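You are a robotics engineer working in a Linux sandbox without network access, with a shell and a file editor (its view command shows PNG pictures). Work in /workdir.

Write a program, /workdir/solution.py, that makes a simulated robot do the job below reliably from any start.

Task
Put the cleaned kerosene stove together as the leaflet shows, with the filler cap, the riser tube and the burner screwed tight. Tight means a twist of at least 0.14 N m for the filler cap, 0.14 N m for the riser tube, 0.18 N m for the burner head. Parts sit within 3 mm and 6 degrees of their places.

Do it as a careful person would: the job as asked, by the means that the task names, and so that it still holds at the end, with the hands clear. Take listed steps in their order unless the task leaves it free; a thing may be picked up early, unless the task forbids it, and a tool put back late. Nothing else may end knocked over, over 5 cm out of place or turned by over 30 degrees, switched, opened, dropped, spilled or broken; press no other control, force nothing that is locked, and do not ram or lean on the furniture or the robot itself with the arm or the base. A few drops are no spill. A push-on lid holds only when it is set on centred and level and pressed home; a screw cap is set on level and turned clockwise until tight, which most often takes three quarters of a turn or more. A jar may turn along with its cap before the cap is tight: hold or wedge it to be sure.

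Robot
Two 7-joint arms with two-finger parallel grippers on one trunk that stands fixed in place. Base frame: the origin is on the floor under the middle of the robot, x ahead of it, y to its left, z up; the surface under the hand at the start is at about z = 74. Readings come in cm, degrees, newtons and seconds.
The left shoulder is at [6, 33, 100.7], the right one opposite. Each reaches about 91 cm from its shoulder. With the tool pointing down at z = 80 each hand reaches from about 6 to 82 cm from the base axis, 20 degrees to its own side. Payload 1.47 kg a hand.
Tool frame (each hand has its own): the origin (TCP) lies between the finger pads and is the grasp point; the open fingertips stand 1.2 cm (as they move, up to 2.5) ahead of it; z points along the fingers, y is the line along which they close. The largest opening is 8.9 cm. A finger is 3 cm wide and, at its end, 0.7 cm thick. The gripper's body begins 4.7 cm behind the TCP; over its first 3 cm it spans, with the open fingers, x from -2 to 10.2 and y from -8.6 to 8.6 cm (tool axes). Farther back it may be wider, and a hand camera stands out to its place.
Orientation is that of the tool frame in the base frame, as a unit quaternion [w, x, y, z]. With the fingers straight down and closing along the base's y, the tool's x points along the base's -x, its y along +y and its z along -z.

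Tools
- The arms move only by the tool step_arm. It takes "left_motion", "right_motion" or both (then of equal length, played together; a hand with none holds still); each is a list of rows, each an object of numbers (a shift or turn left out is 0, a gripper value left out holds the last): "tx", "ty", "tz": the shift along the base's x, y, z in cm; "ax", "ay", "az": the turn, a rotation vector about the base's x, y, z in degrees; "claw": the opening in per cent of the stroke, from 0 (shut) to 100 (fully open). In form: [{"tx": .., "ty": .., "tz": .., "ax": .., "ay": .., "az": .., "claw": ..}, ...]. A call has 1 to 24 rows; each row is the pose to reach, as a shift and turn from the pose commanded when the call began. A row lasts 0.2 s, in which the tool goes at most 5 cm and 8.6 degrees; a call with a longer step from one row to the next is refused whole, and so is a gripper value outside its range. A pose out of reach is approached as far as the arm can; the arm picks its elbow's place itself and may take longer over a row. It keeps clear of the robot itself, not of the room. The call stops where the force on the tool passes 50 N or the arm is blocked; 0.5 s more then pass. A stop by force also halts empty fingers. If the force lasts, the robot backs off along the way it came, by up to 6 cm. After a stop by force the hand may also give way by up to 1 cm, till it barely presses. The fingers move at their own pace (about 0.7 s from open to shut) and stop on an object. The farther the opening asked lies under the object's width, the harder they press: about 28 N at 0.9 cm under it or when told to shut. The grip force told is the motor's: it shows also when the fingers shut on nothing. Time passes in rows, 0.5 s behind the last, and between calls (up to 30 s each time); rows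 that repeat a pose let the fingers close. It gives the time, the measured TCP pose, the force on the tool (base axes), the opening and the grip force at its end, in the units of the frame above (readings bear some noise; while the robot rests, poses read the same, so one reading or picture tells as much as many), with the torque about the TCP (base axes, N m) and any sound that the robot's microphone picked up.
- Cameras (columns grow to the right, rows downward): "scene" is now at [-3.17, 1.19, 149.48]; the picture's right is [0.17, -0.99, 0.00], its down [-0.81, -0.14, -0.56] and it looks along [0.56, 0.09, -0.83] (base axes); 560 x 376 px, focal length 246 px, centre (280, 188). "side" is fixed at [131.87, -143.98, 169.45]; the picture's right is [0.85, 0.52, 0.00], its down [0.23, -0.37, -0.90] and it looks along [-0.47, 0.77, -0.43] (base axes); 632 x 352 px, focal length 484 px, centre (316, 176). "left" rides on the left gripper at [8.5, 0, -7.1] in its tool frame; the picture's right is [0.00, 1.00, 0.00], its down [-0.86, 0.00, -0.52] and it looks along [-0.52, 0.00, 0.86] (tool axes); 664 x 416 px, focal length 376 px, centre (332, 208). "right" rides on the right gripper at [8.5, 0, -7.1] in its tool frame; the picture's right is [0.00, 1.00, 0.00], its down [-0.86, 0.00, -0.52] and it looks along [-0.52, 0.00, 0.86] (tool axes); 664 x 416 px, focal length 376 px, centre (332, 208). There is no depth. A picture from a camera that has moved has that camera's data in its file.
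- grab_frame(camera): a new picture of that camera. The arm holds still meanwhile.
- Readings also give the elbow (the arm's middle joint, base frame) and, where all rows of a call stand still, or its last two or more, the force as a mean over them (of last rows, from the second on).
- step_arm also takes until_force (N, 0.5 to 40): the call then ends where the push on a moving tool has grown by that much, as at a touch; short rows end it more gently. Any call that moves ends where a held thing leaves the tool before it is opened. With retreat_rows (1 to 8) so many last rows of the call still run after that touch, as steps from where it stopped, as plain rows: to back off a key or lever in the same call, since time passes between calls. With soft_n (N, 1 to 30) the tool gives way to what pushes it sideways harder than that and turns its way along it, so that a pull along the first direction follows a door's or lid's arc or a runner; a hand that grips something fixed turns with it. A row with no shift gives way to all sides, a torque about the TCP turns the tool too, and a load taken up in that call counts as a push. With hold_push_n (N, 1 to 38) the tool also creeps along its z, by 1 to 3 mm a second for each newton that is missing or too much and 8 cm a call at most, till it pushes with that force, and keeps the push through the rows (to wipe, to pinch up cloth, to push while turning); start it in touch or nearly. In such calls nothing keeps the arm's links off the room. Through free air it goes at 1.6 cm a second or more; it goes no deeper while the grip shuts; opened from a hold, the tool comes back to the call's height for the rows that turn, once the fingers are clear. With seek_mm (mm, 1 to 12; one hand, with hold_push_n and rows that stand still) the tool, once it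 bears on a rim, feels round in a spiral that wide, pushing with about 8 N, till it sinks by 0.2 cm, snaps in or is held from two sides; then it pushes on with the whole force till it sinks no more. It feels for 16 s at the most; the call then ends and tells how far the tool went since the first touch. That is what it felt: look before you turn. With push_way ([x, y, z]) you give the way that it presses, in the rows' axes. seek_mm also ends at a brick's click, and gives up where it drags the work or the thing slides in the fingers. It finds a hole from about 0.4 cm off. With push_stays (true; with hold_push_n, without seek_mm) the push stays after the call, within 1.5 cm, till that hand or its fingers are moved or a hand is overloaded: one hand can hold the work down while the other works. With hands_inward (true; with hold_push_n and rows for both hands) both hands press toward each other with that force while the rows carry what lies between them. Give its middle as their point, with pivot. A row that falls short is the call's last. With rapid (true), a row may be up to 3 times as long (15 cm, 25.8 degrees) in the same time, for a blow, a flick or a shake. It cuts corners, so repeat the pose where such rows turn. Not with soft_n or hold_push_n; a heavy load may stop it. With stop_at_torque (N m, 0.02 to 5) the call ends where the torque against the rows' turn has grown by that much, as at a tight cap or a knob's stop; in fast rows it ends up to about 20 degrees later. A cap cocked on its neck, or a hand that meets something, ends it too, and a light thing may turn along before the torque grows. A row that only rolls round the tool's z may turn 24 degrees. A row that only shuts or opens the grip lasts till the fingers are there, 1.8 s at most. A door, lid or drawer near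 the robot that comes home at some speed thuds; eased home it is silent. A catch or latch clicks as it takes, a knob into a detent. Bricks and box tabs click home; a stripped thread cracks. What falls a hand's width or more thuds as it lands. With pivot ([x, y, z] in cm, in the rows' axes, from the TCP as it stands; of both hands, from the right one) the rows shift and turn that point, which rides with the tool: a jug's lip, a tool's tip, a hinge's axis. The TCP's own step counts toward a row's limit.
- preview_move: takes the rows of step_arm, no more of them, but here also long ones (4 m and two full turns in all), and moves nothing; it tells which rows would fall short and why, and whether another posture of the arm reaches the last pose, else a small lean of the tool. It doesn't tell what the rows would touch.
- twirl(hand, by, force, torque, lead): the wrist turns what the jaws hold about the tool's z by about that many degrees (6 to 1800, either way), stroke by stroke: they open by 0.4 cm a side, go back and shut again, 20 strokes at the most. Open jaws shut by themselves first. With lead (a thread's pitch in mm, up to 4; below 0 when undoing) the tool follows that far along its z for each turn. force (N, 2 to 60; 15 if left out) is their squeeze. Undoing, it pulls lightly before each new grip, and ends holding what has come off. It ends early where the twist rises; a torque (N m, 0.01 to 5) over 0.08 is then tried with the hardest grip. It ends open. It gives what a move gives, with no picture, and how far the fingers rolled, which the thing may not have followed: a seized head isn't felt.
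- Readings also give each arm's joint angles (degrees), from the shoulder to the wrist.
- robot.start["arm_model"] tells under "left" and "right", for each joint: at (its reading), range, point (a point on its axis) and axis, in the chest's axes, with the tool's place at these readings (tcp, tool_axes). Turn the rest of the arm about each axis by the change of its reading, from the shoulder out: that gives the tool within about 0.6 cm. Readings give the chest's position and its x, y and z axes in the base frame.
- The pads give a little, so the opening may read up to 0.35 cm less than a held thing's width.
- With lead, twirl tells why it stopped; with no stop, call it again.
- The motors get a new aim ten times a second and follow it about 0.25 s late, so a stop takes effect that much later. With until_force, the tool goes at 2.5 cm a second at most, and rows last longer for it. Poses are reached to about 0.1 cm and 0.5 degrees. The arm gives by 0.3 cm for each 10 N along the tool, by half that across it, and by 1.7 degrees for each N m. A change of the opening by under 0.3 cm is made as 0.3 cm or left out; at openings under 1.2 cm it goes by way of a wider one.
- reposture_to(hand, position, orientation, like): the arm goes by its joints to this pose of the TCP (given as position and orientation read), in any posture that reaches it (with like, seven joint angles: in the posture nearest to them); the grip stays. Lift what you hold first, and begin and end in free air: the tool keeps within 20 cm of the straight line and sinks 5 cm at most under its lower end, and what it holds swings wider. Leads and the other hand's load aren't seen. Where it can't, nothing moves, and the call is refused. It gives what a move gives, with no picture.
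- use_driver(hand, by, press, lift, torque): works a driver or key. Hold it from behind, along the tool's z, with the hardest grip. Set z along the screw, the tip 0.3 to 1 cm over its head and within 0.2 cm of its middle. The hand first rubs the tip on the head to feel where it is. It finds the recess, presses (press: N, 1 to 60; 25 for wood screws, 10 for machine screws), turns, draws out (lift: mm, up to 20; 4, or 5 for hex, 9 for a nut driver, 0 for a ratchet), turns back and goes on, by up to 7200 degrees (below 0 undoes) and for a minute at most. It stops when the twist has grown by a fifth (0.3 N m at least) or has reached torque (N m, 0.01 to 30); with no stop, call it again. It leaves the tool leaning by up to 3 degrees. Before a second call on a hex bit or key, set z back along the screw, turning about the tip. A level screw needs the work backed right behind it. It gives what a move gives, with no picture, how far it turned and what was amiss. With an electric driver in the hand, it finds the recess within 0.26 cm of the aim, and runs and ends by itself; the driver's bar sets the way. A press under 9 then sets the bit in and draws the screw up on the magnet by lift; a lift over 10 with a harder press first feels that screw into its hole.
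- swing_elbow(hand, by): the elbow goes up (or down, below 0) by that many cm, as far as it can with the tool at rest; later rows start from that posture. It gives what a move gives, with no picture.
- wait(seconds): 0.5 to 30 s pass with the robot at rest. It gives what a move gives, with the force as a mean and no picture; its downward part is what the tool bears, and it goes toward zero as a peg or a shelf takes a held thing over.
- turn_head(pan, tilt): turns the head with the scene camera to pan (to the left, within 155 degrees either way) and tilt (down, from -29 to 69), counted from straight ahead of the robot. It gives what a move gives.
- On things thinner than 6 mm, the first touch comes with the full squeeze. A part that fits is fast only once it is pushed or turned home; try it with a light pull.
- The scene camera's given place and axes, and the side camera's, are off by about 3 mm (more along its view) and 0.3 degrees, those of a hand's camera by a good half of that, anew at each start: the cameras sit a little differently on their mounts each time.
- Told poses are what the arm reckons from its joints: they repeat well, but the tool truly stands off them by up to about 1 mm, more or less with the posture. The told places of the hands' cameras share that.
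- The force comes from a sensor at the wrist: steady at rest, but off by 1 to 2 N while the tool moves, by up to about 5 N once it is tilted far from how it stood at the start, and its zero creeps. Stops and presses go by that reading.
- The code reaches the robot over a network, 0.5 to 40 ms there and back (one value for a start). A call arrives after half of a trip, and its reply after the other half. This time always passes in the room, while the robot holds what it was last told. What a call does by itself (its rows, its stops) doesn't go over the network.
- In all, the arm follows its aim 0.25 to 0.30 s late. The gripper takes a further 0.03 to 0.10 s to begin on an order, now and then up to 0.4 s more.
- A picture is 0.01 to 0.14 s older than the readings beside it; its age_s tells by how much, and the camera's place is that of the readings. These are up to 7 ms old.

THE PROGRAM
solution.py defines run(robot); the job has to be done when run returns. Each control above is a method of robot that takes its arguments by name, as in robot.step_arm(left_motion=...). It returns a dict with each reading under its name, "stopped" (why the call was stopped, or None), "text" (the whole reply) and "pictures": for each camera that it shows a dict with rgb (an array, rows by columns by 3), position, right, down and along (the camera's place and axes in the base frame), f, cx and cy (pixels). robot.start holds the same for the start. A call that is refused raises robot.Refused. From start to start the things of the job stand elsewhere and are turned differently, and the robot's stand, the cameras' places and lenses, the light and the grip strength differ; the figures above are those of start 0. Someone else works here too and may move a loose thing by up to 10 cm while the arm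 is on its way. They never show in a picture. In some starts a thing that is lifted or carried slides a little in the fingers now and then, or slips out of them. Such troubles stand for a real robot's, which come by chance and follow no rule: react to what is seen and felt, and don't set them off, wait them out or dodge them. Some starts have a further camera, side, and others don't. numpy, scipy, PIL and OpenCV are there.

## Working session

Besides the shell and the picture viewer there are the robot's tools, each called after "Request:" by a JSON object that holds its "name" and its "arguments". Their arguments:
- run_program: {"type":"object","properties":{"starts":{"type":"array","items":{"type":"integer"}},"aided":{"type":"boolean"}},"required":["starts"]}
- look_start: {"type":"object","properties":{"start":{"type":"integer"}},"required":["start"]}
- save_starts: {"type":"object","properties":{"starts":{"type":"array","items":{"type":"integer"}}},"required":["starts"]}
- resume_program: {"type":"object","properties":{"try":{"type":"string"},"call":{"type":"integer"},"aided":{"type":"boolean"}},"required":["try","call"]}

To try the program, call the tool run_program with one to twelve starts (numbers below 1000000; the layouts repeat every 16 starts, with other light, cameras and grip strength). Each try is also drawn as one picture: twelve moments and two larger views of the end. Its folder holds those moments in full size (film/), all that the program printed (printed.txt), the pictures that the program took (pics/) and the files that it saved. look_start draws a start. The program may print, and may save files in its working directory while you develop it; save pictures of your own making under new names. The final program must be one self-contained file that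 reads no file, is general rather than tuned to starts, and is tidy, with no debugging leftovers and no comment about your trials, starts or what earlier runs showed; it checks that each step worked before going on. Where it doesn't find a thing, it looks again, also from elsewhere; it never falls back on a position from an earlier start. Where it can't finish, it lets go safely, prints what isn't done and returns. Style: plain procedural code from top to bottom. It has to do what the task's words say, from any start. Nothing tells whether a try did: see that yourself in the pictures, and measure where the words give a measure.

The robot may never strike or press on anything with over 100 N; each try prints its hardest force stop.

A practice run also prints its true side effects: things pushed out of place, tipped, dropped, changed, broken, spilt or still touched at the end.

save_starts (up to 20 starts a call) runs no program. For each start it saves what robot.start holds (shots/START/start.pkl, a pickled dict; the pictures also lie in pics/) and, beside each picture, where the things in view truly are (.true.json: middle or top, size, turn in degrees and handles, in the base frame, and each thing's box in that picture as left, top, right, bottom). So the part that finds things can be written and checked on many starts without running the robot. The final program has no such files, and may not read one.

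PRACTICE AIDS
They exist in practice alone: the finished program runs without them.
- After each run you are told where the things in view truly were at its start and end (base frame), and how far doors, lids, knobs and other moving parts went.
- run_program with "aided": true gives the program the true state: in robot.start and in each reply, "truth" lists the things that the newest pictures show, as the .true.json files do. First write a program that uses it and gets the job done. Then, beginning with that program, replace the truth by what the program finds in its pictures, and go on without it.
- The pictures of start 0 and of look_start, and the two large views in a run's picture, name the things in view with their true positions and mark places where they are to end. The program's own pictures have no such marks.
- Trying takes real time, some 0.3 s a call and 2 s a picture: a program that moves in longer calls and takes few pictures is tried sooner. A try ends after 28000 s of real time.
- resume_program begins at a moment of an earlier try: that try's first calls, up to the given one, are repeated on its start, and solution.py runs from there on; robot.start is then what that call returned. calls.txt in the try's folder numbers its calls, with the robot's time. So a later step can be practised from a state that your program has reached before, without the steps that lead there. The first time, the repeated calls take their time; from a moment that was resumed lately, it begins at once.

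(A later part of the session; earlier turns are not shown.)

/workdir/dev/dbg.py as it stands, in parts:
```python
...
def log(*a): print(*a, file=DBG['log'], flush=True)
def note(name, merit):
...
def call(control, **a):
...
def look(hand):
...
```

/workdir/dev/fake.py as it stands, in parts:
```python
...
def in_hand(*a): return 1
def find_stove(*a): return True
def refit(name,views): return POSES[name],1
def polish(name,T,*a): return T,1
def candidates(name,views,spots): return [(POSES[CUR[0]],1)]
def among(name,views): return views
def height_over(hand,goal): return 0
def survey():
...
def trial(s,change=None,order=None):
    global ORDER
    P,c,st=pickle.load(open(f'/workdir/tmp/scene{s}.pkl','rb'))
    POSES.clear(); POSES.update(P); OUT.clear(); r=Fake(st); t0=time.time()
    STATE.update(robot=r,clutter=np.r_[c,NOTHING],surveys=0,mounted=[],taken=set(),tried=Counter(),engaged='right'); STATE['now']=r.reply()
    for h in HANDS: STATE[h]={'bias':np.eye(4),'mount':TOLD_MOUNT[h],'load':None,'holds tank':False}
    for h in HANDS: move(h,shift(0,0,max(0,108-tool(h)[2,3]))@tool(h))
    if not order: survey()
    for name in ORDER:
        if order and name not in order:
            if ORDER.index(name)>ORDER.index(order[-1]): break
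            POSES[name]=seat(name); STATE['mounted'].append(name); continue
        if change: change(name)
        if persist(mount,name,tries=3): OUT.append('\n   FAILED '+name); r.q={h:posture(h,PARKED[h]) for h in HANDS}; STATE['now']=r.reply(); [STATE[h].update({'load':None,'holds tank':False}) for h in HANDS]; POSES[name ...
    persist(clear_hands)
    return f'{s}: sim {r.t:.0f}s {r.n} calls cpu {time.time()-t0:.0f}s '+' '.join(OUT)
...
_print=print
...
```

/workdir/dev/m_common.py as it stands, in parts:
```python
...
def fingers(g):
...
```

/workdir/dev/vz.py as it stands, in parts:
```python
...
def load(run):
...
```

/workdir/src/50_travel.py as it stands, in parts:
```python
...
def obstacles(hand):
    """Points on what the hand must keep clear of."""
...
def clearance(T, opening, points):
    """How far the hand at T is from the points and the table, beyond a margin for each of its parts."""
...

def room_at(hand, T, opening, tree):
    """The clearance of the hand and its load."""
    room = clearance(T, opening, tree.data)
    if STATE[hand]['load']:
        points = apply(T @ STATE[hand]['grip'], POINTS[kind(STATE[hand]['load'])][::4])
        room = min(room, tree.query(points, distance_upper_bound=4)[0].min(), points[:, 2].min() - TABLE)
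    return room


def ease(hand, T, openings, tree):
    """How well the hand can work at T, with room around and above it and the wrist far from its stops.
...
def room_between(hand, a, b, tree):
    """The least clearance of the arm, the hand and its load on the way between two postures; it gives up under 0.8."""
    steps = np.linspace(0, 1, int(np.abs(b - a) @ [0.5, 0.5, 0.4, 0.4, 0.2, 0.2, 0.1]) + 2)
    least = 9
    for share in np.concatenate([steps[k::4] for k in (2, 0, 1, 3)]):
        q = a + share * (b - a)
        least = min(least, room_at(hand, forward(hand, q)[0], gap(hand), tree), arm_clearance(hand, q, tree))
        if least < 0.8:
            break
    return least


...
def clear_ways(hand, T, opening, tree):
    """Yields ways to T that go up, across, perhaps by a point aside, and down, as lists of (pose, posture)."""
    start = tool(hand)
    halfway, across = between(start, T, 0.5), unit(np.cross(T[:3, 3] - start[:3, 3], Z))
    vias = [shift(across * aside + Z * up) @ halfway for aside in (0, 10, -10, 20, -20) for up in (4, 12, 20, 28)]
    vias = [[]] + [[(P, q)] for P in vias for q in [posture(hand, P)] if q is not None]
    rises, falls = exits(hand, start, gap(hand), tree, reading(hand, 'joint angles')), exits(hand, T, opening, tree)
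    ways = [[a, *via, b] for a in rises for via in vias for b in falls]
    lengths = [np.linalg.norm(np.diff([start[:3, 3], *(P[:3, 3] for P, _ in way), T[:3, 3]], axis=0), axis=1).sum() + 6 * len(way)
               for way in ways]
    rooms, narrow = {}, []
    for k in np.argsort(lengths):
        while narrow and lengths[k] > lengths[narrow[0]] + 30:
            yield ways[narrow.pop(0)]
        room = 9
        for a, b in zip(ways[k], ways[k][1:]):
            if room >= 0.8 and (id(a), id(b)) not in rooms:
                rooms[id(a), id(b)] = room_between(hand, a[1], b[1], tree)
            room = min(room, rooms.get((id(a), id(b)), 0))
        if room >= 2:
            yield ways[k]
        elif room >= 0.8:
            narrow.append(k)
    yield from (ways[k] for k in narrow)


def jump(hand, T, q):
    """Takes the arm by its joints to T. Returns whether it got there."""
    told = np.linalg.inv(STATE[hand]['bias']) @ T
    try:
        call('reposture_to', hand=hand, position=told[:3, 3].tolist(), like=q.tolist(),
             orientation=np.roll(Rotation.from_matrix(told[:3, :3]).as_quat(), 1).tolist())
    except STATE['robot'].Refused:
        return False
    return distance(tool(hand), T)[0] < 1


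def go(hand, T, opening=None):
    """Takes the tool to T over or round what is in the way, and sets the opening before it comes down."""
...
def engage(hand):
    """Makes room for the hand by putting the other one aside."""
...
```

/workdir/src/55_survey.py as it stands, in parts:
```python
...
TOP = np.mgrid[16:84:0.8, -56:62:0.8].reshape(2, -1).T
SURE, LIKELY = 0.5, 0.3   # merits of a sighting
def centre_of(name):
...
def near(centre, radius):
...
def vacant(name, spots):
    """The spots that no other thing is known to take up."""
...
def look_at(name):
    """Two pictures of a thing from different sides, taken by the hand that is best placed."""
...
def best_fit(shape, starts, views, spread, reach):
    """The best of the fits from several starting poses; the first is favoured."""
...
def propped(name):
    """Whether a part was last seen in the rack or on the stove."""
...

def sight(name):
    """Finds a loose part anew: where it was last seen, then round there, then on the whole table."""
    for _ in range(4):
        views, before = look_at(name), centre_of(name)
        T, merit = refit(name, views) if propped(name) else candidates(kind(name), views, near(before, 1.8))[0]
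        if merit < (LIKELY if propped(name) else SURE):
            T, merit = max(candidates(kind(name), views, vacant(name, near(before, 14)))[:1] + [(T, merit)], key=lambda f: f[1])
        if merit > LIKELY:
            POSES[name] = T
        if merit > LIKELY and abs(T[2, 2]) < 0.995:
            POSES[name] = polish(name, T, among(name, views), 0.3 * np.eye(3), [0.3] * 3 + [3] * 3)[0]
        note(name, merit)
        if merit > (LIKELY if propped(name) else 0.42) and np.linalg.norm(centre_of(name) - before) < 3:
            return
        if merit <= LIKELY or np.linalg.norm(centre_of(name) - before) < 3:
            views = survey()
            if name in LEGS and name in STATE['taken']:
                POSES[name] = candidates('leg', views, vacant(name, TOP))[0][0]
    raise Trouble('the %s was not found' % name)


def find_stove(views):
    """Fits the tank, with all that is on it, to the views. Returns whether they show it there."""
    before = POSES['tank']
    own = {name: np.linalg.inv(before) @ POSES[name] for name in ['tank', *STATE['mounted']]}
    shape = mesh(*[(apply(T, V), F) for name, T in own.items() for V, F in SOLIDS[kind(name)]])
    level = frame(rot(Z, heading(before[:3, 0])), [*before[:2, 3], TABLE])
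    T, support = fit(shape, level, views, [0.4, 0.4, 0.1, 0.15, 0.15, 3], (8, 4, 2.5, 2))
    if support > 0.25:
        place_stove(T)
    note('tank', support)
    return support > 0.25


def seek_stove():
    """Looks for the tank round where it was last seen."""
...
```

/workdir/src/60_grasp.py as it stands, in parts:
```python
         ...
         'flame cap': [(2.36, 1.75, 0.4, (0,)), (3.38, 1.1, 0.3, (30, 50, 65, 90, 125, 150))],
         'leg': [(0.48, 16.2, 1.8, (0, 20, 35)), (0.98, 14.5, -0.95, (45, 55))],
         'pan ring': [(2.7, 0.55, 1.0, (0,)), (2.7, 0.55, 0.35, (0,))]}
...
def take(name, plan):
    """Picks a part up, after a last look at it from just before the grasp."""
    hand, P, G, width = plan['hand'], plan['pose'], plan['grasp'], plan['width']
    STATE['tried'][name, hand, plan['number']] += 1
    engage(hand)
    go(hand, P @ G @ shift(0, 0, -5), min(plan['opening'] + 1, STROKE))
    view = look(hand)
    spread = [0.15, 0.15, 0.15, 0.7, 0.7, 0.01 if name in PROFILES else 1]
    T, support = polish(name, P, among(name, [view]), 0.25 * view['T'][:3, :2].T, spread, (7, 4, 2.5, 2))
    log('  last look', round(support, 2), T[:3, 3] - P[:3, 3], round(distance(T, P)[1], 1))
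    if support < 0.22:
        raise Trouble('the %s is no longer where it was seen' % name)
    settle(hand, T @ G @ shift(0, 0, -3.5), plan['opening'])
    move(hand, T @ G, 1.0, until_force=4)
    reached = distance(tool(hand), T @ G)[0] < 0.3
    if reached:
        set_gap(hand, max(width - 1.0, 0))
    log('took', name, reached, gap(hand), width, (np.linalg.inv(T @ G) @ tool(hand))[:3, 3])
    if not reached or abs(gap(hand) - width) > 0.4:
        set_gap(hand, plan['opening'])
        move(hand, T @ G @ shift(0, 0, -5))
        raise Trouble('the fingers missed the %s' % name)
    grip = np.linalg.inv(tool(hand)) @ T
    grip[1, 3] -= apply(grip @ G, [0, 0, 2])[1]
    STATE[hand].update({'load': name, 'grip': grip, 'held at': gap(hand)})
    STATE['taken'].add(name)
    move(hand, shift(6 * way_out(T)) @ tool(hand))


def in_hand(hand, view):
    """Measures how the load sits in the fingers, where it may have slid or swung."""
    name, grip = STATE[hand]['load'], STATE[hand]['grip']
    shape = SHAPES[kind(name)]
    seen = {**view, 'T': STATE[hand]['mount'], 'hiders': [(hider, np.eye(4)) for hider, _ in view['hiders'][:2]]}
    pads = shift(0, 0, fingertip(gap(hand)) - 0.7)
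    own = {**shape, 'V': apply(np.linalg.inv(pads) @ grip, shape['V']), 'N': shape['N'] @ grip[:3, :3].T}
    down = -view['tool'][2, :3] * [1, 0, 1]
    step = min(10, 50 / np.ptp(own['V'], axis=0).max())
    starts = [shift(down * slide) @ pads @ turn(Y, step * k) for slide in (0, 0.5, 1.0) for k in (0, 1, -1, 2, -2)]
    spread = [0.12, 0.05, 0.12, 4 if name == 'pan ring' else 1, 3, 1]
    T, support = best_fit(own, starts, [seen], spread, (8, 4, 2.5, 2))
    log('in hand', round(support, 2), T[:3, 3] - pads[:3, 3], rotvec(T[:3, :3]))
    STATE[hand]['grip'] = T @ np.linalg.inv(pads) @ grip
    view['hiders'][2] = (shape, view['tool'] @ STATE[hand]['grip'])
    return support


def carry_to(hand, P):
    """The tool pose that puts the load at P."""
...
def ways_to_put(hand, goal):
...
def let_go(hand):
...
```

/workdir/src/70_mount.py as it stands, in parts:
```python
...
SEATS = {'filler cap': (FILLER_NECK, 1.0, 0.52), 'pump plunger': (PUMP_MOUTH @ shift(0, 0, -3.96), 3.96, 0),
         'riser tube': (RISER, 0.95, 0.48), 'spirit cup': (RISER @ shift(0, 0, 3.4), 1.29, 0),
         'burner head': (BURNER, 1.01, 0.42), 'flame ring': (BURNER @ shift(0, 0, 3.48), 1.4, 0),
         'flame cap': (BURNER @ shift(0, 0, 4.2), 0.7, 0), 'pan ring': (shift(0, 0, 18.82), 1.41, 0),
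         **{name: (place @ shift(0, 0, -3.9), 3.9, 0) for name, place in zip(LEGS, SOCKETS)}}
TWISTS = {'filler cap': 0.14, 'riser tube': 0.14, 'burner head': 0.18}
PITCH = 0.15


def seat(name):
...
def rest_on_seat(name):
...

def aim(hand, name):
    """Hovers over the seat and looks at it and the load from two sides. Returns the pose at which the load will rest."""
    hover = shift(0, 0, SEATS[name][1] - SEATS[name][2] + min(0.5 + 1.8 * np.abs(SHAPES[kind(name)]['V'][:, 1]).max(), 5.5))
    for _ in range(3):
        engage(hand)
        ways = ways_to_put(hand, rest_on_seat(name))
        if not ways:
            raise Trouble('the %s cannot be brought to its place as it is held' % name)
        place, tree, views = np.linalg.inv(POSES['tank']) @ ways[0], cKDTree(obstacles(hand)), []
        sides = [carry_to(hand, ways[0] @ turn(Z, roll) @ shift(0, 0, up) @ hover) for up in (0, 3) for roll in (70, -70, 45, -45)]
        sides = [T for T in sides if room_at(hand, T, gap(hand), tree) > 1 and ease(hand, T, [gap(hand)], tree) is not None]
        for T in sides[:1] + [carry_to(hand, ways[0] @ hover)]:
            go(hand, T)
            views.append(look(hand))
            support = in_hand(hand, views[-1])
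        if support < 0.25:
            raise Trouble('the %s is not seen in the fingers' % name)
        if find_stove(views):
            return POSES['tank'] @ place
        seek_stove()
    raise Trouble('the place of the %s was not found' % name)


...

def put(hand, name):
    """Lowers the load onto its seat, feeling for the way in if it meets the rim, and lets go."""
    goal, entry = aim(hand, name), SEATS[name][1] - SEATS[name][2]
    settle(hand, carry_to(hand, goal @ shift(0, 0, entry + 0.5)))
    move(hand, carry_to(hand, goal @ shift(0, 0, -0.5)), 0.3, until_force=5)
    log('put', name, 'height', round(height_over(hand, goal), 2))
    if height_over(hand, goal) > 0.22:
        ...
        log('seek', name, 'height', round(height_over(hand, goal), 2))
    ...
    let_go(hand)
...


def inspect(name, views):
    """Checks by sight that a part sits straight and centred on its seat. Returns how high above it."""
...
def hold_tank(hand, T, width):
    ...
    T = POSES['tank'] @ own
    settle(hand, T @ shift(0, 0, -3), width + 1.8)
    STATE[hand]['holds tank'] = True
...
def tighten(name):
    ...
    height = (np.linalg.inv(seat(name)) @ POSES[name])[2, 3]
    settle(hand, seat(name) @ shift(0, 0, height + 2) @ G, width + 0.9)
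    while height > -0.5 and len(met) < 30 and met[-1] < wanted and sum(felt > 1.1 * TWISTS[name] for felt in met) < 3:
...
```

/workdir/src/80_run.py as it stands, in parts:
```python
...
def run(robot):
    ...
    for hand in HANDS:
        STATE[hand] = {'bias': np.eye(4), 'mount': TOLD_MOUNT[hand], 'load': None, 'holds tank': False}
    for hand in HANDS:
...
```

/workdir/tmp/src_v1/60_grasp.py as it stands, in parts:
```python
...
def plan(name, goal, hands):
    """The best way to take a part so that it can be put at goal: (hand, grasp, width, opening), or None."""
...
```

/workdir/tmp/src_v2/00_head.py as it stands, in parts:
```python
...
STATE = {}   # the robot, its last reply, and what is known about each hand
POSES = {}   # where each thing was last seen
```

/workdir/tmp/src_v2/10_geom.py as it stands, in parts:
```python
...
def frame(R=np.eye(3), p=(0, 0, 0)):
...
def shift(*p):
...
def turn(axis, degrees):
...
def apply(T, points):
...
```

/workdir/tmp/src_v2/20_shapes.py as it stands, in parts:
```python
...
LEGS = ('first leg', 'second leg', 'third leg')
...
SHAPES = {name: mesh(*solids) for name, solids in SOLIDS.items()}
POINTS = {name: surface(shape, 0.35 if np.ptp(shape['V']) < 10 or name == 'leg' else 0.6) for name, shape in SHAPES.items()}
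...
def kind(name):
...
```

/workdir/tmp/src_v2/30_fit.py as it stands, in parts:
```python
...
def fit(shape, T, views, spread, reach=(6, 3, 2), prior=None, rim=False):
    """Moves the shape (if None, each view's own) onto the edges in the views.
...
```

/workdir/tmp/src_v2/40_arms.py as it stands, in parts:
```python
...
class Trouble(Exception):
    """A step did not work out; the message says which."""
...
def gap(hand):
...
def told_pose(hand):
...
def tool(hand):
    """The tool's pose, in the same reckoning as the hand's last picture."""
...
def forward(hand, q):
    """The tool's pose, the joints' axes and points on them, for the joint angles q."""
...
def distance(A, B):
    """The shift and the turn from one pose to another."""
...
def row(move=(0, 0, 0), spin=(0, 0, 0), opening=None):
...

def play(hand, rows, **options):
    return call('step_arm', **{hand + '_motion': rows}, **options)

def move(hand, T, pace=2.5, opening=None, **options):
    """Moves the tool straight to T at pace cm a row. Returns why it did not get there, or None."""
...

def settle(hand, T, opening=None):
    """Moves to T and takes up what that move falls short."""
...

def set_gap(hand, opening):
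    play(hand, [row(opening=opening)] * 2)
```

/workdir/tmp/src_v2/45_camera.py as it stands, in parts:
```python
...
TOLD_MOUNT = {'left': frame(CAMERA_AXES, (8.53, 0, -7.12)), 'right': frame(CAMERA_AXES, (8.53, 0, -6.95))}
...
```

```bash
cd /workdir
python3 - <<'E'
def sub(f,a,b,n=1):
    f='src/'+f
    s=open(f).read(); assert s.count(a)>=1,(f,a); 
    if n==1: assert s.count(a)==1,(f,a,s.count(a))
    open(f,'w').write(s.replace(a,b))
def between(f,a,b,new):
    f='src/'+f; s=open(f).read(); i=s.index(a); j=s.index(b,i) if b else len(s)
    open(f,'w').write(s[:i]+new+s[j:])
between('40_arms.py','def play(','def move(','''def ordered(hand):
    """The pose that the next rows count from: the one that the tool was last sent to, if it is there."""
    off, turned = distance(STATE[hand]['sent'], told_pose(hand))
    return STATE[hand]['sent'] if off < 0.15 and turned < 0.6 else told_pose(hand)


def play(hand, rows, **options):
    start, last = ordered(hand), list(rows[-1].values())
    reply = call('step_arm', **{hand + '_motion': rows}, **options)
    end = frame(cv2.Rodrigues(np.radians(last[3:6]))[0] @ start[:3, :3], start[:3, 3] + last[:3])
    STATE[hand]['sent'] = told_pose(hand) if reply['stopped'] else end
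    return reply


''')
sub('40_arms.py',"    start = tool(hand)\n    way, spin","    start = STATE[hand]['bias'] @ ordered(hand)\n    way, spin")
between('40_arms.py','def settle(','def set_gap(','')
sub('50_travel.py','''        return False
    return distance(tool''','''        return False
    STATE[hand]['sent'] = told
    return distance(tool''')
sub('80_run.py',"'mount': TOLD_MOUNT[hand],","'mount': TOLD_MOUNT[hand], 'sent': told_pose(hand),")
sub('60_grasp.py',"settle(hand, T @ G @ shift(0, 0, -3.5), plan['opening'])","move(hand, T @ G @ shift(0, 0, -3.5), opening=plan['opening'])")
sub('70_mount.py',"settle(hand, T @ shift(0, 0, -3), width + 1.8)","move(hand, T @ shift(0, 0, -3), opening=width + 1.8)")
sub('70_mount.py',"settle(hand, seat(name) @ shift(0, 0, height + 2) @ G, width + 0.9)","move(hand, seat(name) @ shift(0, 0, height + 2) @ G, opening=width + 0.9)")
# slack
sub('50_travel.py','''def room_at(hand, T, opening, tree):
    """The clearance of the hand and its load."""
    room = clearance(T, opening, tree.data)
    if STATE[hand]['load']:
        points = apply(T @ STATE[hand]['grip'], POINTS[kind(STATE[hand]['load'])][::4])
''','''def slack(name):
    """How far a part may slide in the fingers."""
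    return 4.0 if name in LEGS else 1.0


def room_at(hand, T, opening, tree, sliding=False):
    """The clearance of the hand and its load, if asked also after a slide."""
    room, name = clearance(T, opening, tree.data), STATE[hand]['load']
    if name:
        points = apply(T @ STATE[hand]['grip'], POINTS[kind(name)][::4])
        points = np.r_[points, points - slack(name) * Z] if sliding else points
''')
sub('50_travel.py',"room_at(hand, forward(hand, q)[0], gap(hand), tree)","room_at(hand, forward(hand, q)[0], gap(hand), tree, True)")
sub('60_grasp.py',"for slide in (0, 0.5, 1.0) for k","for slide in np.arange(0, slack(name) + 0.1, 0.5) for k")
sub('60_grasp.py',"(0.48, 16.2, 1.8, (0, 20, 35))","(0.48, 15.5, 1.9, (0, 20, 35))")
# stove heading
sub('55_survey.py',"T, support = fit(shape, level, views, [0.4, 0.4, 0.1, 0.15, 0.15, 3], (8, 4, 2.5, 2))","T, support = best_fit(shape, [level @ turn(Z, a) for a in (0, 6, -6, 12, -12)], views, [0.4, 0.4, 0.1, 0.15, 0.15, 3], (8, 4, 2.5, 2))")
between('55_survey.py','def sight(','def find_stove(','''def sight(name):
    """Finds a loose part anew: where it was last seen, then round there, then on the whole table."""
    for _ in range(4):
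        views, before = look_at(name), centre_of(name)
        T, merit = refit(name, views) if propped(name) else candidates(kind(name), views, near(before, 1.8))[0]
        if merit < (LIKELY if propped(name) else SURE):
            T, merit = max(candidates(kind(name), views, vacant(name, near(before, 14)))[:1] + [(T, merit)], key=lambda f: f[1])
        if merit > LIKELY:
            POSES[name] = T
        if merit > LIKELY and abs(T[2, 2]) < 0.995:
            POSES[name] = polish(name, T, among(name, views), 0.3 * np.eye(3), [0.3] * 3 + [3] * 3)[0]
        note(name, merit)
        moved = np.linalg.norm(centre_of(name) - before)
        if merit > LIKELY and moved < 0.5 or merit > 0.42 and moved < 3:
            return
        if merit <= LIKELY:
            views = survey()
            if name in LEGS and name in STATE['taken']:
                POSES[name] = candidates('leg', views, vacant(name, TOP))[0][0]
    raise Trouble('the %s was not found' % name)


''')
between('70_mount.py','def aim(','def height_over(','''def lookout(hand, name, P, rolls, higher):
    """A tool pose that holds the load above P, turned by one of the rolls, with the seat in view; None if there is none."""
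    place, entry, rest = SEATS[name]
    hover = entry - rest + higher + min(0.8 + 1.6 * np.abs(SHAPES[kind(name)]['V'][:, 1]).max(), 5.5)
    tree = cKDTree(obstacles(hand))
    for ahead, back in ((0, 0), (0, 3), (4, 6), (-4, 6), (8, 9), (-8, 9)):
        for roll in rolls:
            T = carry_to(hand, P @ turn(Z, roll) @ shift(0, 0, hover)) @ shift(ahead, 0, -back)
            x, y, depth = apply(np.linalg.inv(T @ STATE[hand]['mount']) @ seat(name), [0, 0, entry])
            if (abs(x) < 0.7 * depth and abs(y) < 0.42 * depth and room_at(hand, T, gap(hand), tree) > 0.5
                    and ease(hand, T, [gap(hand)], tree) is not None):
                return T
    return None


def aim(hand, name):
    """Hovers over the seat and looks at it and the load from two sides. Returns the pose at which the load will rest."""
    for _ in range(3):
        engage(hand)
        ways, views = ways_to_put(hand, rest_on_seat(name)), []
        for rolls, higher in (((70, -70, 45, -45, 25, -25, 0), slack(name) + 0.5), ((0,), 0)) if ways else ():
            T = lookout(hand, name, ways[0], rolls, higher)
            if T is not None:
                go(hand, T)
                views.append(look(hand))
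                if in_hand(hand, views[-1]) < 0.22:
                    raise Trouble('the %s is not seen in the fingers' % name)
        if not views:
            raise Trouble('the %s cannot be brought to its place as it is held' % name)
        place = np.linalg.inv(POSES['tank']) @ ways[0]
        if find_stove(views):
            return POSES['tank'] @ place
        seek_stove()
    raise Trouble('the place of the %s was not found' % name)


''')
between('70_mount.py','def put(','def inspect(','''def lower(hand, goal, force):
    """Lowers the load along the goal's axis till it meets the force. Returns whether it is down."""
    move(hand, carry_to(hand, goal @ shift(0, 0, -0.5)), 0.3, until_force=force)
    log('  lowered', round(height_over(hand, goal), 2))
    return height_over(hand, goal) < 0.22


def put(hand, name):
    """Lowers the load onto its seat and lets go. If it meets the rim, a leg is tried a little aside and a round part feels its way in."""
    goal, entry = aim(hand, name), SEATS[name][1] - SEATS[name][2]
    above = carry_to(hand, goal @ shift(0, 0, entry + 0.5))
    if distance(tool(hand), above)[0] > 6.5:
        go(hand, carry_to(hand, goal @ shift(0, 0, entry + 1.5)))
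    for dx, dy in PROBES if name in LEGS else PROBES[:1]:
        move(hand, carry_to(hand, goal @ shift(dx, dy, entry + 0.4)))
        down = lower(hand, goal @ shift(dx, dy, 0), 3 if name in LEGS else 7)
        if not down and name in LEGS and height_over(hand, goal) < entry - 0.3:
            down = lower(hand, goal @ shift(dx, dy, 0), 9)
        if down:
            break
    if not down and name not in LEGS:
        play(hand, [row()] * 4, hold_push_n=9, seek_mm=4, push_way=(-goal[:3, 2]).tolist())
        here = np.linalg.inv(goal) @ tool(hand) @ STATE[hand]['grip']
        log('seek', name, here[:3, 3])
        down = here[2, 3] < 0.22 or lower(hand, goal @ shift(*here[:2, 3], 0), 7)
    if not down:
        move(hand, shift(goal[:3, 2] * (entry + 2)) @ tool(hand))
        raise Trouble('the %s did not go onto its seat' % name)
    let_go(hand)
    POSES[name] = goal
    STATE['mounted'].append(name)


''')
sub('70_mount.py',"PITCH = 0.15\n","PITCH = 0.15\nPROBES = [(0, 0), (0, 0.08), (0, -0.08), (0.15, 0), (-0.15, 0), (0, 0.16), (0, -0.16), (0.15, 0.1), (-0.15, -0.1), (0.15, -0.1), (-0.15, 0.1)]\n")
s=open('dev/fake.py').read()
s=s.replace("'mount':TOLD_MOUNT[h],","'mount':TOLD_MOUNT[h],'sent':told_pose(h),")
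open('dev/fake.py','w').write(s)
E
cat > dev/only.py <<'E'
ORDER = (*LEGS, 'pan ring')
_persist = persist
def persist(step, *a, tries=2): return _persist(step, *a, tries=min(tries, 2))
E
export OMP_NUM_THREADS=1; cat > tmp/d1.py <<'E'
import sys
__name__='x'
exec(open('/workdir/dev/fake.py').read())
for s in eval(sys.argv[1]): _print(trial(s,None,eval(sys.argv[2])),flush=True)
E
(python3 tmp/d1.py "[11,9,0]" "['pump plunger']" > tmp/o0.txt 2>&1 &) ; python3 tmp/d1.py "[2,7]" "[*LEGS,'pan ring']"; sleep 5; cat tmp/o0.txt; dev/build.sh dbg.py only.py
```

```text
2: sim 168s 98 calls cpu 25s 
7: sim 163s 93 calls cpu 22s 
11: sim 47s 26 calls cpu 14s 
9: sim 50s 29 calls cpu 12s 
0: sim 49s 28 calls cpu 16s 
```

```bash
cd /workdir && tail -4 solution.py && ls runs | tail -3
```

```text
ORDER = (*LEGS, 'pan ring')
_persist = persist
def persist(step, *a, tries=2): return _persist(step, *a, tries=min(tries, 2))
018_start2
019_start2
020_start2
```

Request:
{"name": "run_program", "arguments": {"starts": [2,8,7,11,0,5]}}

```text
start 2: the program ran to its end; ended at 207 s after 101 calls; force stops 0; side effects: none; picture: runs/021_start2/film.png
truly, at the start (base frame, cm): stove tank middle [47.4, 9.6, 79.4], turned -101.0 degrees; spirit cup middle [33.5, -20.0, 75.4], turned -90.0 degrees; flame ring middle [46.3, -6.6, 75.5], turned -74.0 degrees; flame cap middle [40.3, -22.9, 75.9], turned 136.0 degrees; pump plunger middle [42.2, 36.2, 78.4], turned 59.0 degrees; stove leg middle [37.5, 29.7, 84.3], turned -84.0 degrees; stove leg middle [43.0, 30.3, 84.3], turned -84.0 degrees; stove leg middle [48.4, 30.8, 84.3], turned -84.0 degrees; pan ring middle [54.0, -20.0, 76.1], turned -90.0 degrees; filler cap middle [41.0, -29.0, 75.6], turned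 -90.0 degrees; riser tube middle [33.5, -28.5, 77.1], turned -90.0 degrees; burner head middle [37.7, -11.4, 77.2], turned 28.0 degrees; burner parts board middle [46.5, -20.0, 74.8], turned -90.0 degrees; leg rack middle [45.7, 32.6, 75.9], turned -84.0 degrees
truly, at the end (base frame, cm): stove tank middle [47.4, 9.6, 79.4], turned -101.0 degrees; spirit cup middle [33.5, -20.0, 75.4], turned -90.0 degrees; flame ring middle [46.3, -6.6, 75.5], turned -74.0 degrees; flame cap middle [40.3, -22.9, 75.9], turned 136.0 degrees; pump plunger middle [42.2, 36.2, 78.4], turned 59.0 degrees; stove leg middle [37.5, 29.7, 84.3], turned -84.0 degrees; stove leg middle [43.0, 30.3, 84.3], turned -84.0 degrees; stove leg middle [42.4, 4.1, 85.1], turned -131.0 degrees; pan ring middle [54.0, -20.0, 76.1], turned -90.0 degrees; filler cap middle [41.0, -29.0, 75.6], turned -90.0 degrees; riser tube middle [33.5, -28.5, 77.1], turned -90.0 degrees; burner head middle [37.7, -11.4, 77.2], turned 28.0 degrees
Trouble: the first leg did not go onto its seat.
Trouble: the first leg does not sit in its place.
Not done: first leg, second leg, third leg, pan ring.

start 8: the program ran to its end; ended at 237 s after 118 calls; force stops 0; side effects: ks leg is still touched; picture: runs/021_start8/film.png
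truly, at the start (base frame, cm): stove tank middle [47.5, 14.3, 79.4], turned -102.0 degrees; spirit cup middle [32.5, -16.0, 75.4], turned 77.0 degrees; flame ring middle [42.0, -7.5, 75.7], turned -90.0 degrees; flame cap middle [39.1, -17.5, 75.9], turned 88.0 degrees; pump plunger middle [57.4, 48.2, 77.6], turned -157.0 degrees; stove leg middle [40.1, 34.9, 84.3], turned -91.0 degrees; stove leg middle [45.6, 34.7, 84.3], turned -91.0 degrees; stove leg middle [51.1, 34.6, 84.3], turned -91.0 degrees; pan ring middle [54.0, -15.0, 76.1], turned -90.0 degrees; filler cap middle [40.2, -22.9, 75.6], turned -123.0 degrees; riser tube middle [33.5, -23.5, 77.1], turned -90.0 degrees; burner head middle [30.6, -6.6, 77.2], turned 73.0 degrees; leg rack middle [48.7, 36.7, 75.9], turned -91.0 degrees; burner parts board middle [46.5, -15.0, 74.8], turned -90.0 degrees; yellow school t-shirt middle [77.9, 27.0, 77.5], its own corners (two of the hem, then the upper outer ends) [[69.8, 27.5, 74.2], [77.4, 29.3, 74.1], [79.5, 17.2, 74.1], [71.8, 34.3, 74.3]], the middle of its top edge [87.1, 21.7, 74.2], 17% lying open
truly, at the end (base frame, cm): stove tank middle [47.5, 14.2, 79.4], turned -100.0 degrees; spirit cup middle [32.5, -16.0, 75.4], turned 77.0 degrees; flame ring middle [42.0, -7.5, 75.7], turned -90.0 degrees; flame cap middle [39.1, -17.5, 75.9], turned 88.0 degrees; pump plunger middle [57.4, 48.2, 77.6], turned -157.0 degrees; stove leg middle [40.1, 34.9, 84.3], turned -91.0 degrees; stove leg middle [45.6, 34.7, 84.3], turned -91.0 degrees; stove leg middle [24.1, 50.3, 105.5], turned 90.0 degrees; pan ring middle [54.0, -15.0, 76.1], turned -90.0 degrees; filler cap middle [40.2, -22.9, 75.6], turned -123.0 degrees; riser tube middle [33.5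, -23.5, 77.1], turned -90.0 degrees; burner head middle [30.6, -6.6, 77.2], turned 73.0 degrees
Trouble: the first leg did not go onto its seat.
Trouble: the first leg did not go onto its seat.
Trouble: there is no place to lay the first leg down.
Not done: first leg, second leg, third leg, pan ring.

start 7: the program ran to its end; ended at 163 s after 81 calls; force stops 0; side effects: none; picture: runs/021_start7/film.png
truly, at the start (base frame, cm): stove tank middle [58.4, 12.7, 79.4], turned 13.0 degrees; spirit cup middle [43.5, -15.0, 75.4], turned -90.0 degrees; flame ring middle [52.0, -7.5, 75.7], turned -90.0 degrees; flame cap middle [50.9, -18.4, 75.9], turned -28.0 degrees; pump plunger middle [59.7, 42.4, 78.4], turned 118.0 degrees; stove leg middle [48.2, 35.6, 84.3], turned -91.0 degrees; stove leg middle [53.7, 35.5, 84.3], turned -91.0 degrees; stove leg middle [59.2, 35.5, 84.3], turned -91.0 degrees; pan ring middle [64.0, -15.0, 76.1], turned -90.0 degrees; filler cap middle [52.1, -25.7, 75.6], turned -5.0 degrees; riser tube middle [47.0, -26.2, 76.1], turned -24.0 degrees; burner head middle [43.5, -6.5, 77.2], turned -90.0 degrees; leg rack middle [56.7, 37.5, 75.9], turned -91.0 degrees; burner parts board middle [56.5, -15.0, 74.8], turned -90.0 degrees
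truly, at the end (base frame, cm): stove tank middle [58.5, 12.7, 79.4], turned 14.0 degrees; spirit cup middle [43.5, -15.0, 75.4], turned -90.0 degrees; flame ring middle [52.0, -7.5, 75.7], turned -90.0 degrees; flame cap middle [50.9, -18.4, 75.9], turned -28.0 degrees; pump plunger middle [59.7, 42.4, 78.4], turned 118.0 degrees; stove leg middle [48.2, 35.6, 84.3], turned -91.0 degrees; stove leg middle [53.7, 35.5, 84.3], turned -91.0 degrees; stove leg middle [65.6, 10.6, 85.1], turned -16.0 degrees; pan ring middle [64.0, -15.0, 76.1], turned -90.0 degrees; filler cap middle [52.1, -25.7, 75.6], turned -5.0 degrees; riser tube middle [47.0, -26.2, 76.1], turned -24.0 degrees; burner head middle [43.5, -6.5, 77.2], turned -90.0 degrees
Trouble: the first leg did not go onto its seat.
Trouble: the first leg does not sit in its place.
Not done: first leg, second leg, third leg, pan ring.

start 11: the program ran to its end; ended at 174 s after 104 calls; force stops 0; side effects: ks leg is still touched; picture: runs/021_start11/film.png
truly, at the start (base frame, cm): stove tank middle [34.9, 11.3, 79.4], turned -89.0 degrees; spirit cup middle [26.6, -22.5, 75.4], turned -13.0 degrees; flame ring middle [37.0, -12.5, 75.7], turned -90.0 degrees; flame cap middle [35.2, -22.6, 75.9], turned -49.0 degrees; pump plunger middle [57.6, 41.0, 75.1], turned -80.0 degrees; stove leg middle [33.8, 30.2, 84.3], turned -86.0 degrees; stove leg middle [39.3, 30.6, 84.3], turned -86.0 degrees; stove leg middle [44.8, 30.9, 84.3], turned -86.0 degrees; pan ring middle [49.0, -20.0, 76.1], turned -90.0 degrees; filler cap middle [36.0, -31.1, 75.6], turned 150.0 degrees; riser tube middle [29.3, -29.2, 76.1], turned 29.0 degrees; burner head middle [45.0, -4.3, 76.1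], turned -132.0 degrees; burner parts board middle [41.5, -20.0, 74.8], turned -90.0 degrees; leg rack middle [42.2, 32.8, 75.9], turned -86.0 degrees
truly, at the end (base frame, cm): stove tank middle [34.9, 11.3, 79.4], turned -89.0 degrees; spirit cup middle [26.6, -22.5, 75.4], turned -13.0 degrees; flame ring middle [37.0, -12.5, 75.7], turned -90.0 degrees; flame cap middle [35.2, -22.6, 75.9], turned -49.0 degrees; pump plunger middle [57.6, 41.0, 75.1], turned -80.0 degrees; stove leg middle [33.8, 30.2, 84.3], turned -86.0 degrees; stove leg middle [39.3, 30.6, 84.3], turned -86.0 degrees; stove leg middle [24.1, 53.9, 104.8], turned -90.0 degrees; pan ring middle [49.0, -20.0, 76.1], turned -90.0 degrees; filler cap middle [36.0, -31.1, 75.6], turned 150.0 degrees; riser tube middle [29.3, -29.2, 76.1], turned 29.0 degrees; burner head middle [45.0, -4.3, 76.1], turned -132.0 degrees
Trouble: the first leg did not go onto its seat.
Trouble: the first leg did not go onto its seat.
Trouble: there is no place to lay the first leg down.
Not done: first leg, second leg, third leg, pan ring.

start 0: the program ran to its end; ended at 257 s after 123 calls; force stops 0; side effects: ks leg is still touched; picture: runs/021_start0/film.png
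truly, at the start (base frame, cm): stove tank middle [49.3, 11.9, 79.4], turned 89.0 degrees; spirit cup middle [32.8, -14.8, 75.4], turned -91.0 degrees; flame ring middle [41.4, -7.4, 75.7], turned -91.0 degrees; flame cap middle [40.3, -15.9, 75.9], turned -91.0 degrees; pump plunger middle [60.0, 46.7, 77.6], turned -107.0 degrees; stove leg middle [35.8, 32.6, 84.3], turned -85.0 degrees; stove leg middle [41.3, 33.0, 84.3], turned -85.0 degrees; stove leg middle [46.8, 33.5, 84.3], turned -85.0 degrees; pan ring middle [53.3, -15.1, 76.1], turned -91.0 degrees; filler cap middle [38.5, -20.6, 75.6], turned -174.0 degrees; riser tube middle [32.1, -26.6, 76.1], turned 3.0 degrees; burner head middle [32.9, -6.3, 77.2], turned -91.0 degrees; leg rack middle [44.1, 35.3, 75.9], turned -85.0 degrees; burner parts board middle [45.8, -15.0, 74.8], turned -91.0 degrees; stove leaflet middle [77.7, -20.3, 87.3], turned -100.0 degrees; yellow school t-shirt middle [77.9, 27.0, 77.5], its own corners (two of the hem, then the upper outer ends) [[69.8, 27.5, 74.2], [77.4, 29.3, 74.1], [79.5, 17.2, 74.1], [71.8, 34.3, 74.3]], the middle of its top edge [87.1, 21.7, 74.2], 17% lying open
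truly, at the end (base frame, cm): stove tank middle [49.3, 11.9, 79.4], turned 89.0 degrees; spirit cup middle [32.8, -14.8, 75.4], turned -91.0 degrees; flame ring middle [41.4, -7.4, 75.7], turned -91.0 degrees; flame cap middle [40.3, -15.9, 75.9], turned -91.0 degrees; pump plunger middle [60.0, 46.7, 77.6], turned -107.0 degrees; stove leg middle [35.8, 32.6, 84.3], turned -85.0 degrees; stove leg middle [41.3, 33.0, 84.3], turned -85.0 degrees; stove leg middle [23.9, 53.8, 105.6], turned -90.0 degrees; pan ring middle [53.3, -15.1, 76.1], turned -91.0 degrees; filler cap middle [38.5, -20.6, 75.6], turned -174.0 degrees; riser tube middle [32.1, -26.6, 76.1], turned 3.0 degrees; burner head middle [32.9, -6.3, 77.2], turned -91.0 degrees
Trouble: the first leg did not go onto its seat.
Trouble: the first leg did not go onto its seat.
Trouble: there is no place to lay the first leg down.
Not done: first leg, second leg, third leg, pan ring.

start 5: the program ran to its end; ended at 306 s after 150 calls; force stops 0; side effects: ks leg is still touched; picture: runs/021_start5/film.png
truly, at the start (base frame, cm): stove tank middle [51.7, 13.3, 79.4], turned -64.0 degrees; spirit cup middle [41.7, -13.7, 75.4], turned -136.0 degrees; flame ring middle [52.0, -7.5, 75.7], turned -90.0 degrees; flame cap middle [51.0, -16.0, 75.9], turned -90.0 degrees; pump plunger middle [70.2, 38.4, 77.6], turned 160.0 degrees; stove leg middle [47.1, 35.4, 84.3], turned -90.0 degrees; stove leg middle [52.6, 35.4, 84.3], turned -90.0 degrees; stove leg middle [58.1, 35.4, 84.3], turned -90.0 degrees; pan ring middle [64.0, -15.0, 76.1], turned -90.0 degrees; filler cap middle [51.0, -24.0, 75.6], turned -90.0 degrees; riser tube middle [40.9, -22.5, 76.1], turned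 -127.0 degrees; burner head middle [40.7, -4.7, 77.2], turned -32.0 degrees; leg rack middle [55.6, 37.4, 75.9], turned -90.0 degrees; burner parts board middle [56.5, -15.0, 74.8], turned -90.0 degrees
truly, at the end (base frame, cm): stove tank middle [51.8, 13.4, 79.4], turned -64.0 degrees; spirit cup middle [41.7, -13.7, 75.4], turned -136.0 degrees; flame ring middle [52.0, -7.5, 75.7], turned -90.0 degrees; flame cap middle [51.0, -16.0, 75.9], turned -90.0 degrees; pump plunger middle [70.2, 38.4, 77.6], turned 160.0 degrees; stove leg middle [47.1, 35.4, 84.3], turned -90.0 degrees; stove leg middle [24.0, 53.8, 105.4], turned -90.0 degrees; stove leg middle [51.2, 5.8, 85.1], turned -94.0 degrees; pan ring middle [64.0, -15.0, 76.1], turned -90.0 degrees; filler cap middle [51.0, -24.0, 75.6], turned -90.0 degrees; riser tube middle [40.9, -22.5, 76.1], turned -127.0 degrees; burner head middle [40.7, -4.7, 77.2], turned -32.0 degrees
Trouble: the second leg did not go onto its seat.
Trouble: the second leg did not go onto its seat.
Trouble: there is no place to lay the second leg down.
Not done: second leg, third leg, pan ring.
```

```bash
cd /workdir && for s in 2 8 7 11 0 5; do echo "== $s"; dev/L 021_start$s 'checkpoint surveyed' | grep -v "step\|checkpoint" | awk '/lowered/{printf "%s ", $3; next} {print}' | cut -c1-200 | head -24; done
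```

```text
== 2
33   seen first leg 0.64 [48.52 30.84 84.4 ] tilt 1.7 96.3
33 plan left 0.79 0.48 2.5 tilt 2 lean 0 False
37   last look 0.67 [-0.   -0.02 -0.  ] 0.2
40 took first leg True 0.47 0.48 [-0.03  0.02  0.05]
45 in hand 0.74 [-0.03 -0.01  0.  ] [-0.13 -0.01 -0.02]
49 in hand 0.77 [ 0.06 -0.01  0.09] [-0.08 -0.06 -0.01]
49   seen tank 0.49 [47.49  9.75 79.46] tilt 0.1 168.6
0.32 0.32 0.32 0.32 0.34 0.34 0.33 0.33 0.34 0.31 0.32 0.32 0.3 0.3 3.72 0.31 0.31 0.29 0.29 0.31 0.31 82 TROUBLE the first leg did not go onto its seat
86 in hand 0.76 [0.02 0.01 0.06] [ 0.09 -0.63  0.02]
90 in hand 0.74 [-0.   -0.    0.02] [-0.06  0.37 -0.01]
90   seen tank 0.5 [47.49  9.74 79.46] tilt 0.1 168.6
0.21 100   seen tank 0.58 [47.44  9.67 79.51] tilt 0.1 168.6
100 CHECK first leg 0.71 [-0.04 -0.01  0.33] 1.2
100 TROUBLE the first leg does not sit in its place
== 8
31   seen first leg 0.58 [51.11 34.62 84.41] tilt 1.4 87.9
31 plan left 0.8 0.48 2.5 tilt 1 lean 0 False
35   last look 0.61 [-0.07 -0.02 -0.04] 0.8
38 took first leg True 0.49 0.48 [ 0.   -0.03 -0.02]
43 in hand 0.67 [ 0.01 -0.   -0.01] [-0.27 -0.1  -0.22]
47 in hand 0.67 [-0.   -0.01  0.01] [-0.05 -0.15  0.43]
47   seen tank 0.64 [47.45 14.18 79.52] tilt 0.2 168.3
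0.34 0.34 0.33 0.33 0.35 0.34 0.35 0.34 0.32 0.32 0.33 0.33 3.86 0.33 0.32 0.33 0.33 3.92 3.93 78 TROUBLE the first leg did not go onto its seat
82 in hand 0.66 [ 0.    0.01 -0.03] [ 0.14  0.04 -0.54]
86 in hand 0.66 [-0.01 -0.01  0.  ] [-0.08 -0.21  0.52]
86   seen tank 0.63 [47.46 14.13 79.51] tilt 0.2 169.0
0.35 0.35 0.35 0.34 0.33 0.33 3.92 3.95 3.94 0.32 0.32 0.32 0.32 0.32 0.32 3.92 3.93 115 TROUBLE the first leg did not go onto its seat
115 TROUBLE there is no place to lay the first leg down
== 7
31   seen first leg 0.53 [59.28 35.46 84.35] tilt 1.3 88.8
31 plan left 0.68 0.48 2.5 tilt 1 lean 0 False
35   last look 0.55 [ 0.01 -0.04 -0.02] 0.5
38 took first leg True 0.47 0.48 [-0.01  0.01  0.02]
43 in hand 0.69 [-0.02  0.    0.03] [-0.14  2.02  0.02]
43   seen tank 0.64 [58.4  12.57 79.34] tilt 0.1 -76.7
4.0 4.0 3.99 3.99 3.97 3.98 4.0 4.0 3.96 3.98 3.95 66 TROUBLE the first leg did not go onto its seat
69 in hand 0.7 [-0.07  0.    0.47] [-0.07 -3.29  0.02]
69   seen tank 0.64 [58.39 12.55 79.37] tilt 0.1 -76.6
-0.1 80   seen tank 0.54 [58.62 12.52 79.4 ] tilt 0.1 -75.9
80 CHECK first leg 0.58 [ 0.02 -0.03  0.46] 1.8
80 TROUBLE the first leg does not sit in its place
== 11
33   seen first leg 0.65 [44.68 30.87 84.28] tilt 1.5 94.5
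33 plan left 0.84 0.48 2.5 tilt 2 lean 0 False
37   last look 0.63 [-0.06  0.   -0.  ] 0.4
40 took first leg True 0.52 0.48 [0.01 0.03 0.02]
45 in hand 0.78 [-0.01 -0.   -0.01] [ 0.12  0.   -0.02]
49 in hand 0.74 [-0.   -0.01  0.02] [-0.11  1.19 -0.01]
49   seen tank 0.54 [34.81 11.29 79.38] tilt 0.1 -178.5
4.61 4.6 4.58 4.61 4.59 4.58 4.58 4.59 4.58 4.57 4.59 72 TROUBLE the first leg did not go onto its seat
75 in hand 0.74 [-0.01 -0.    0.01] [ 0.05 -0.37  0.01]
79 in hand 0.77 [-0.02  0.01 -0.03] [0.05 0.35 0.02]
79   seen tank 0.57 [34.81 11.31 79.4 ] tilt 0.1 -178.5
4.58 4.61 4.57 4.58 4.59 4.57 4.58 4.58 4.55 4.55 4.57 102 TROUBLE the first leg did not go onto its seat
102 TROUBLE there is no place to lay the first leg down
== 0
33   seen first leg 0.61 [46.74 33.49 84.29] tilt 1.7 95.3
33 plan left 0.8 0.48 2.5 tilt 2 lean 0 False
38   last look 0.65 [ 0.02 -0.01  0.01] 0.4
41 took first leg True 0.49 0.48 [0.07 0.01 0.02]
46 in hand 0.57 [-0.03 -0.   -0.01] [-0.05  0.16 -0.01]
50 in hand 0.74 [-0.06 -0.   -0.  ] [-0.07 -0.07 -0.01]
50   seen tank 0.63 [49.23 11.88 79.37] tilt 0.1 -0.9
0.38 0.37 0.38 0.39 0.38 0.38 0.38 0.38 0.39 0.38 0.37 0.37 3.97 0.35 0.35 0.35 0.35 0.34 0.35 3.96 82 TROUBLE the first leg did not go onto its seat
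86 in hand 0.59 [-0.   -0.    0.03] [ 0.07 -0.09  0.01]
90 in hand 0.77 [-0.03 -0.    0.01] [-0.08 -0.07 -0.02]
90   seen tank 0.67 [49.23 11.9  79.35] tilt 0.1 -1.2
0.31 0.31 0.31 0.31 0.3 0.3 0.32 0.32 0.32 0.32 0.3 0.3 3.9 0.29 0.29 0.28 0.28 3.89 3.88 121 TROUBLE the first leg did not go onto its seat
121 TROUBLE there is no place to lay the first leg down
== 5
31   seen first leg 0.63 [58.07 35.53 84.36] tilt 1.3 89.4
31 plan left 0.75 0.48 2.5 tilt 1 lean 0 False
35   last look 0.62 [ 0.01 -0.02 -0.01] 0.5
38 took first leg True 0.49 0.48 [-0.03 -0.01 -0.03]
43 in hand 0.63 [ 0.01 -0.01  0.05] [-0.24  0.48  0.02]
47 in hand 0.75 [-0.01  0.    0.02] [-0.03 -0.19  0.03]
47   seen tank 0.52 [51.65 13.45 79.48] tilt 0.1 -154.0
0.2 57   seen tank 0.5 [51.76 13.39 79.58] tilt 0.1 -154.0
57 CHECK first leg 0.79 [0.04 0.03 0.26] 0.5
61   seen second leg 0.65 [52.6  35.54 84.41] tilt 1.4 90.3
61 plan left 0.76 0.48 2.5 tilt 1 lean 0 False
65   last look 0.66 [-0.07 -0.05 -0.03] 0.2
68 took second leg True 0.49 0.48 [ 0.02 -0.02 -0.04]
73 in hand 0.62 [-0.   -0.01  0.02] [-0.12  0.13 -0.02]
77 in hand 0.73 [-0.03  0.    0.04] [ 0.02 -0.05  0.01]
77   seen tank 0.51 [51.73 13.32 79.47] tilt 0.1 -153.8
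0.32 0.32 0.3 0.3 0.31 0.3 0.29 0.29 0.29 0.29 0.29 0.3 3.92 3.91 3.9 0.3 0.3 0.3 0.3 108 TROUBLE the second leg did not go onto its seat
112 in hand 0.63 [-0.03 -0.01 -0.01] [-0.02 -0.34 -0.02]
116 in hand 0.74 [-0.03  0.01  0.03] [ 0.02 -0.04  0.  ]
116   seen tank 0.47 [51.78 13.34 79.48] tilt 0.1 -154.0
0.25 0.25 0.25 0.25 0.25 0.25 0.24 0.24 0.23 0.23 0.25 0.25 3.86 0.24 0.24 0.85 0.24 3.86 0.23 0.23 148 TROUBLE the second leg did not go onto its seat
148 TROUBLE there is no place to lay the second leg down
```

```bash
cd /workdir && export OMP_NUM_THREADS=1 && python3 dev/show.py 021_start11 45 49:raw:332,240,170 49:332,240,170 && cp tmp/a.png tmp/b.png && python3 dev/show.py 021_start7 43:raw 43:332,240,170 69:332,240,170 && python3 -c "
import cv2,numpy as np
cv2.imwrite('tmp/a.png',np.vstack([cv2.imread('tmp/b.png'),cv2.imread('tmp/a.png')]))"; awk '$1>=38 && $1<=48' runs/021_start7/log.txt | cut -c1-150
```

```text
38 step l  p[59.14 33.84 90.88] f[-0.1 -0.1 -0.1] m[ 0.02 -0.04  0.01] g0.47/27 
39 step l  p[59.1  33.96 96.89] f[ 0.   0.  -0.9] m[0. 0. 0.] g0.47/26 
40 step l  p[59.09 33.95 99.9 ] f[-0.1 -0.1 -0.8] m[ 0.01 -0.02  0.  ] g0.47/26 
41 repo l  p[ 67.4    9.82 102.29] f[-0.3  0.  -0.9] m[ 0.   -0.04  0.  ] g0.47/27 
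42 step l  p[67.34  9.93 96.32] f[-0.2 -0.1 -0.9] m[ 0.02 -0.03  0.  ] g0.47/26 
43 look left
44 step l  p[67.29  9.9  95.58] f[-0.2  0.  -0.6] m[ 0.   -0.04  0.  ] g0.47/26 
45 step l {'until_force': 3} p[67.32  9.89 95.26] f[-0.5  0.1  0.3] m[-0.03 -0.08  0.  ] g0.47/26 stopped in row 4 (left hand): the force on the tool 
46 step l  p[67.32  9.88 95.51] f[-0.4  0.  -0.8] m[ 0.   -0.07  0.  ] g0.47/27 
47 step l {'until_force': 3} p[67.36  9.89 95.26] f[-0.1 -0.1 -0.1] m[-0.01 -0.09  0.  ] g0.47/27 stopped in row 4 (left hand): the force on the tool 
48 step l  p[67.28 10.03 95.57] f[-0.4 -0.1 -0.6] m[ 0.02 -0.06  0.  ] g0.47/26 
```

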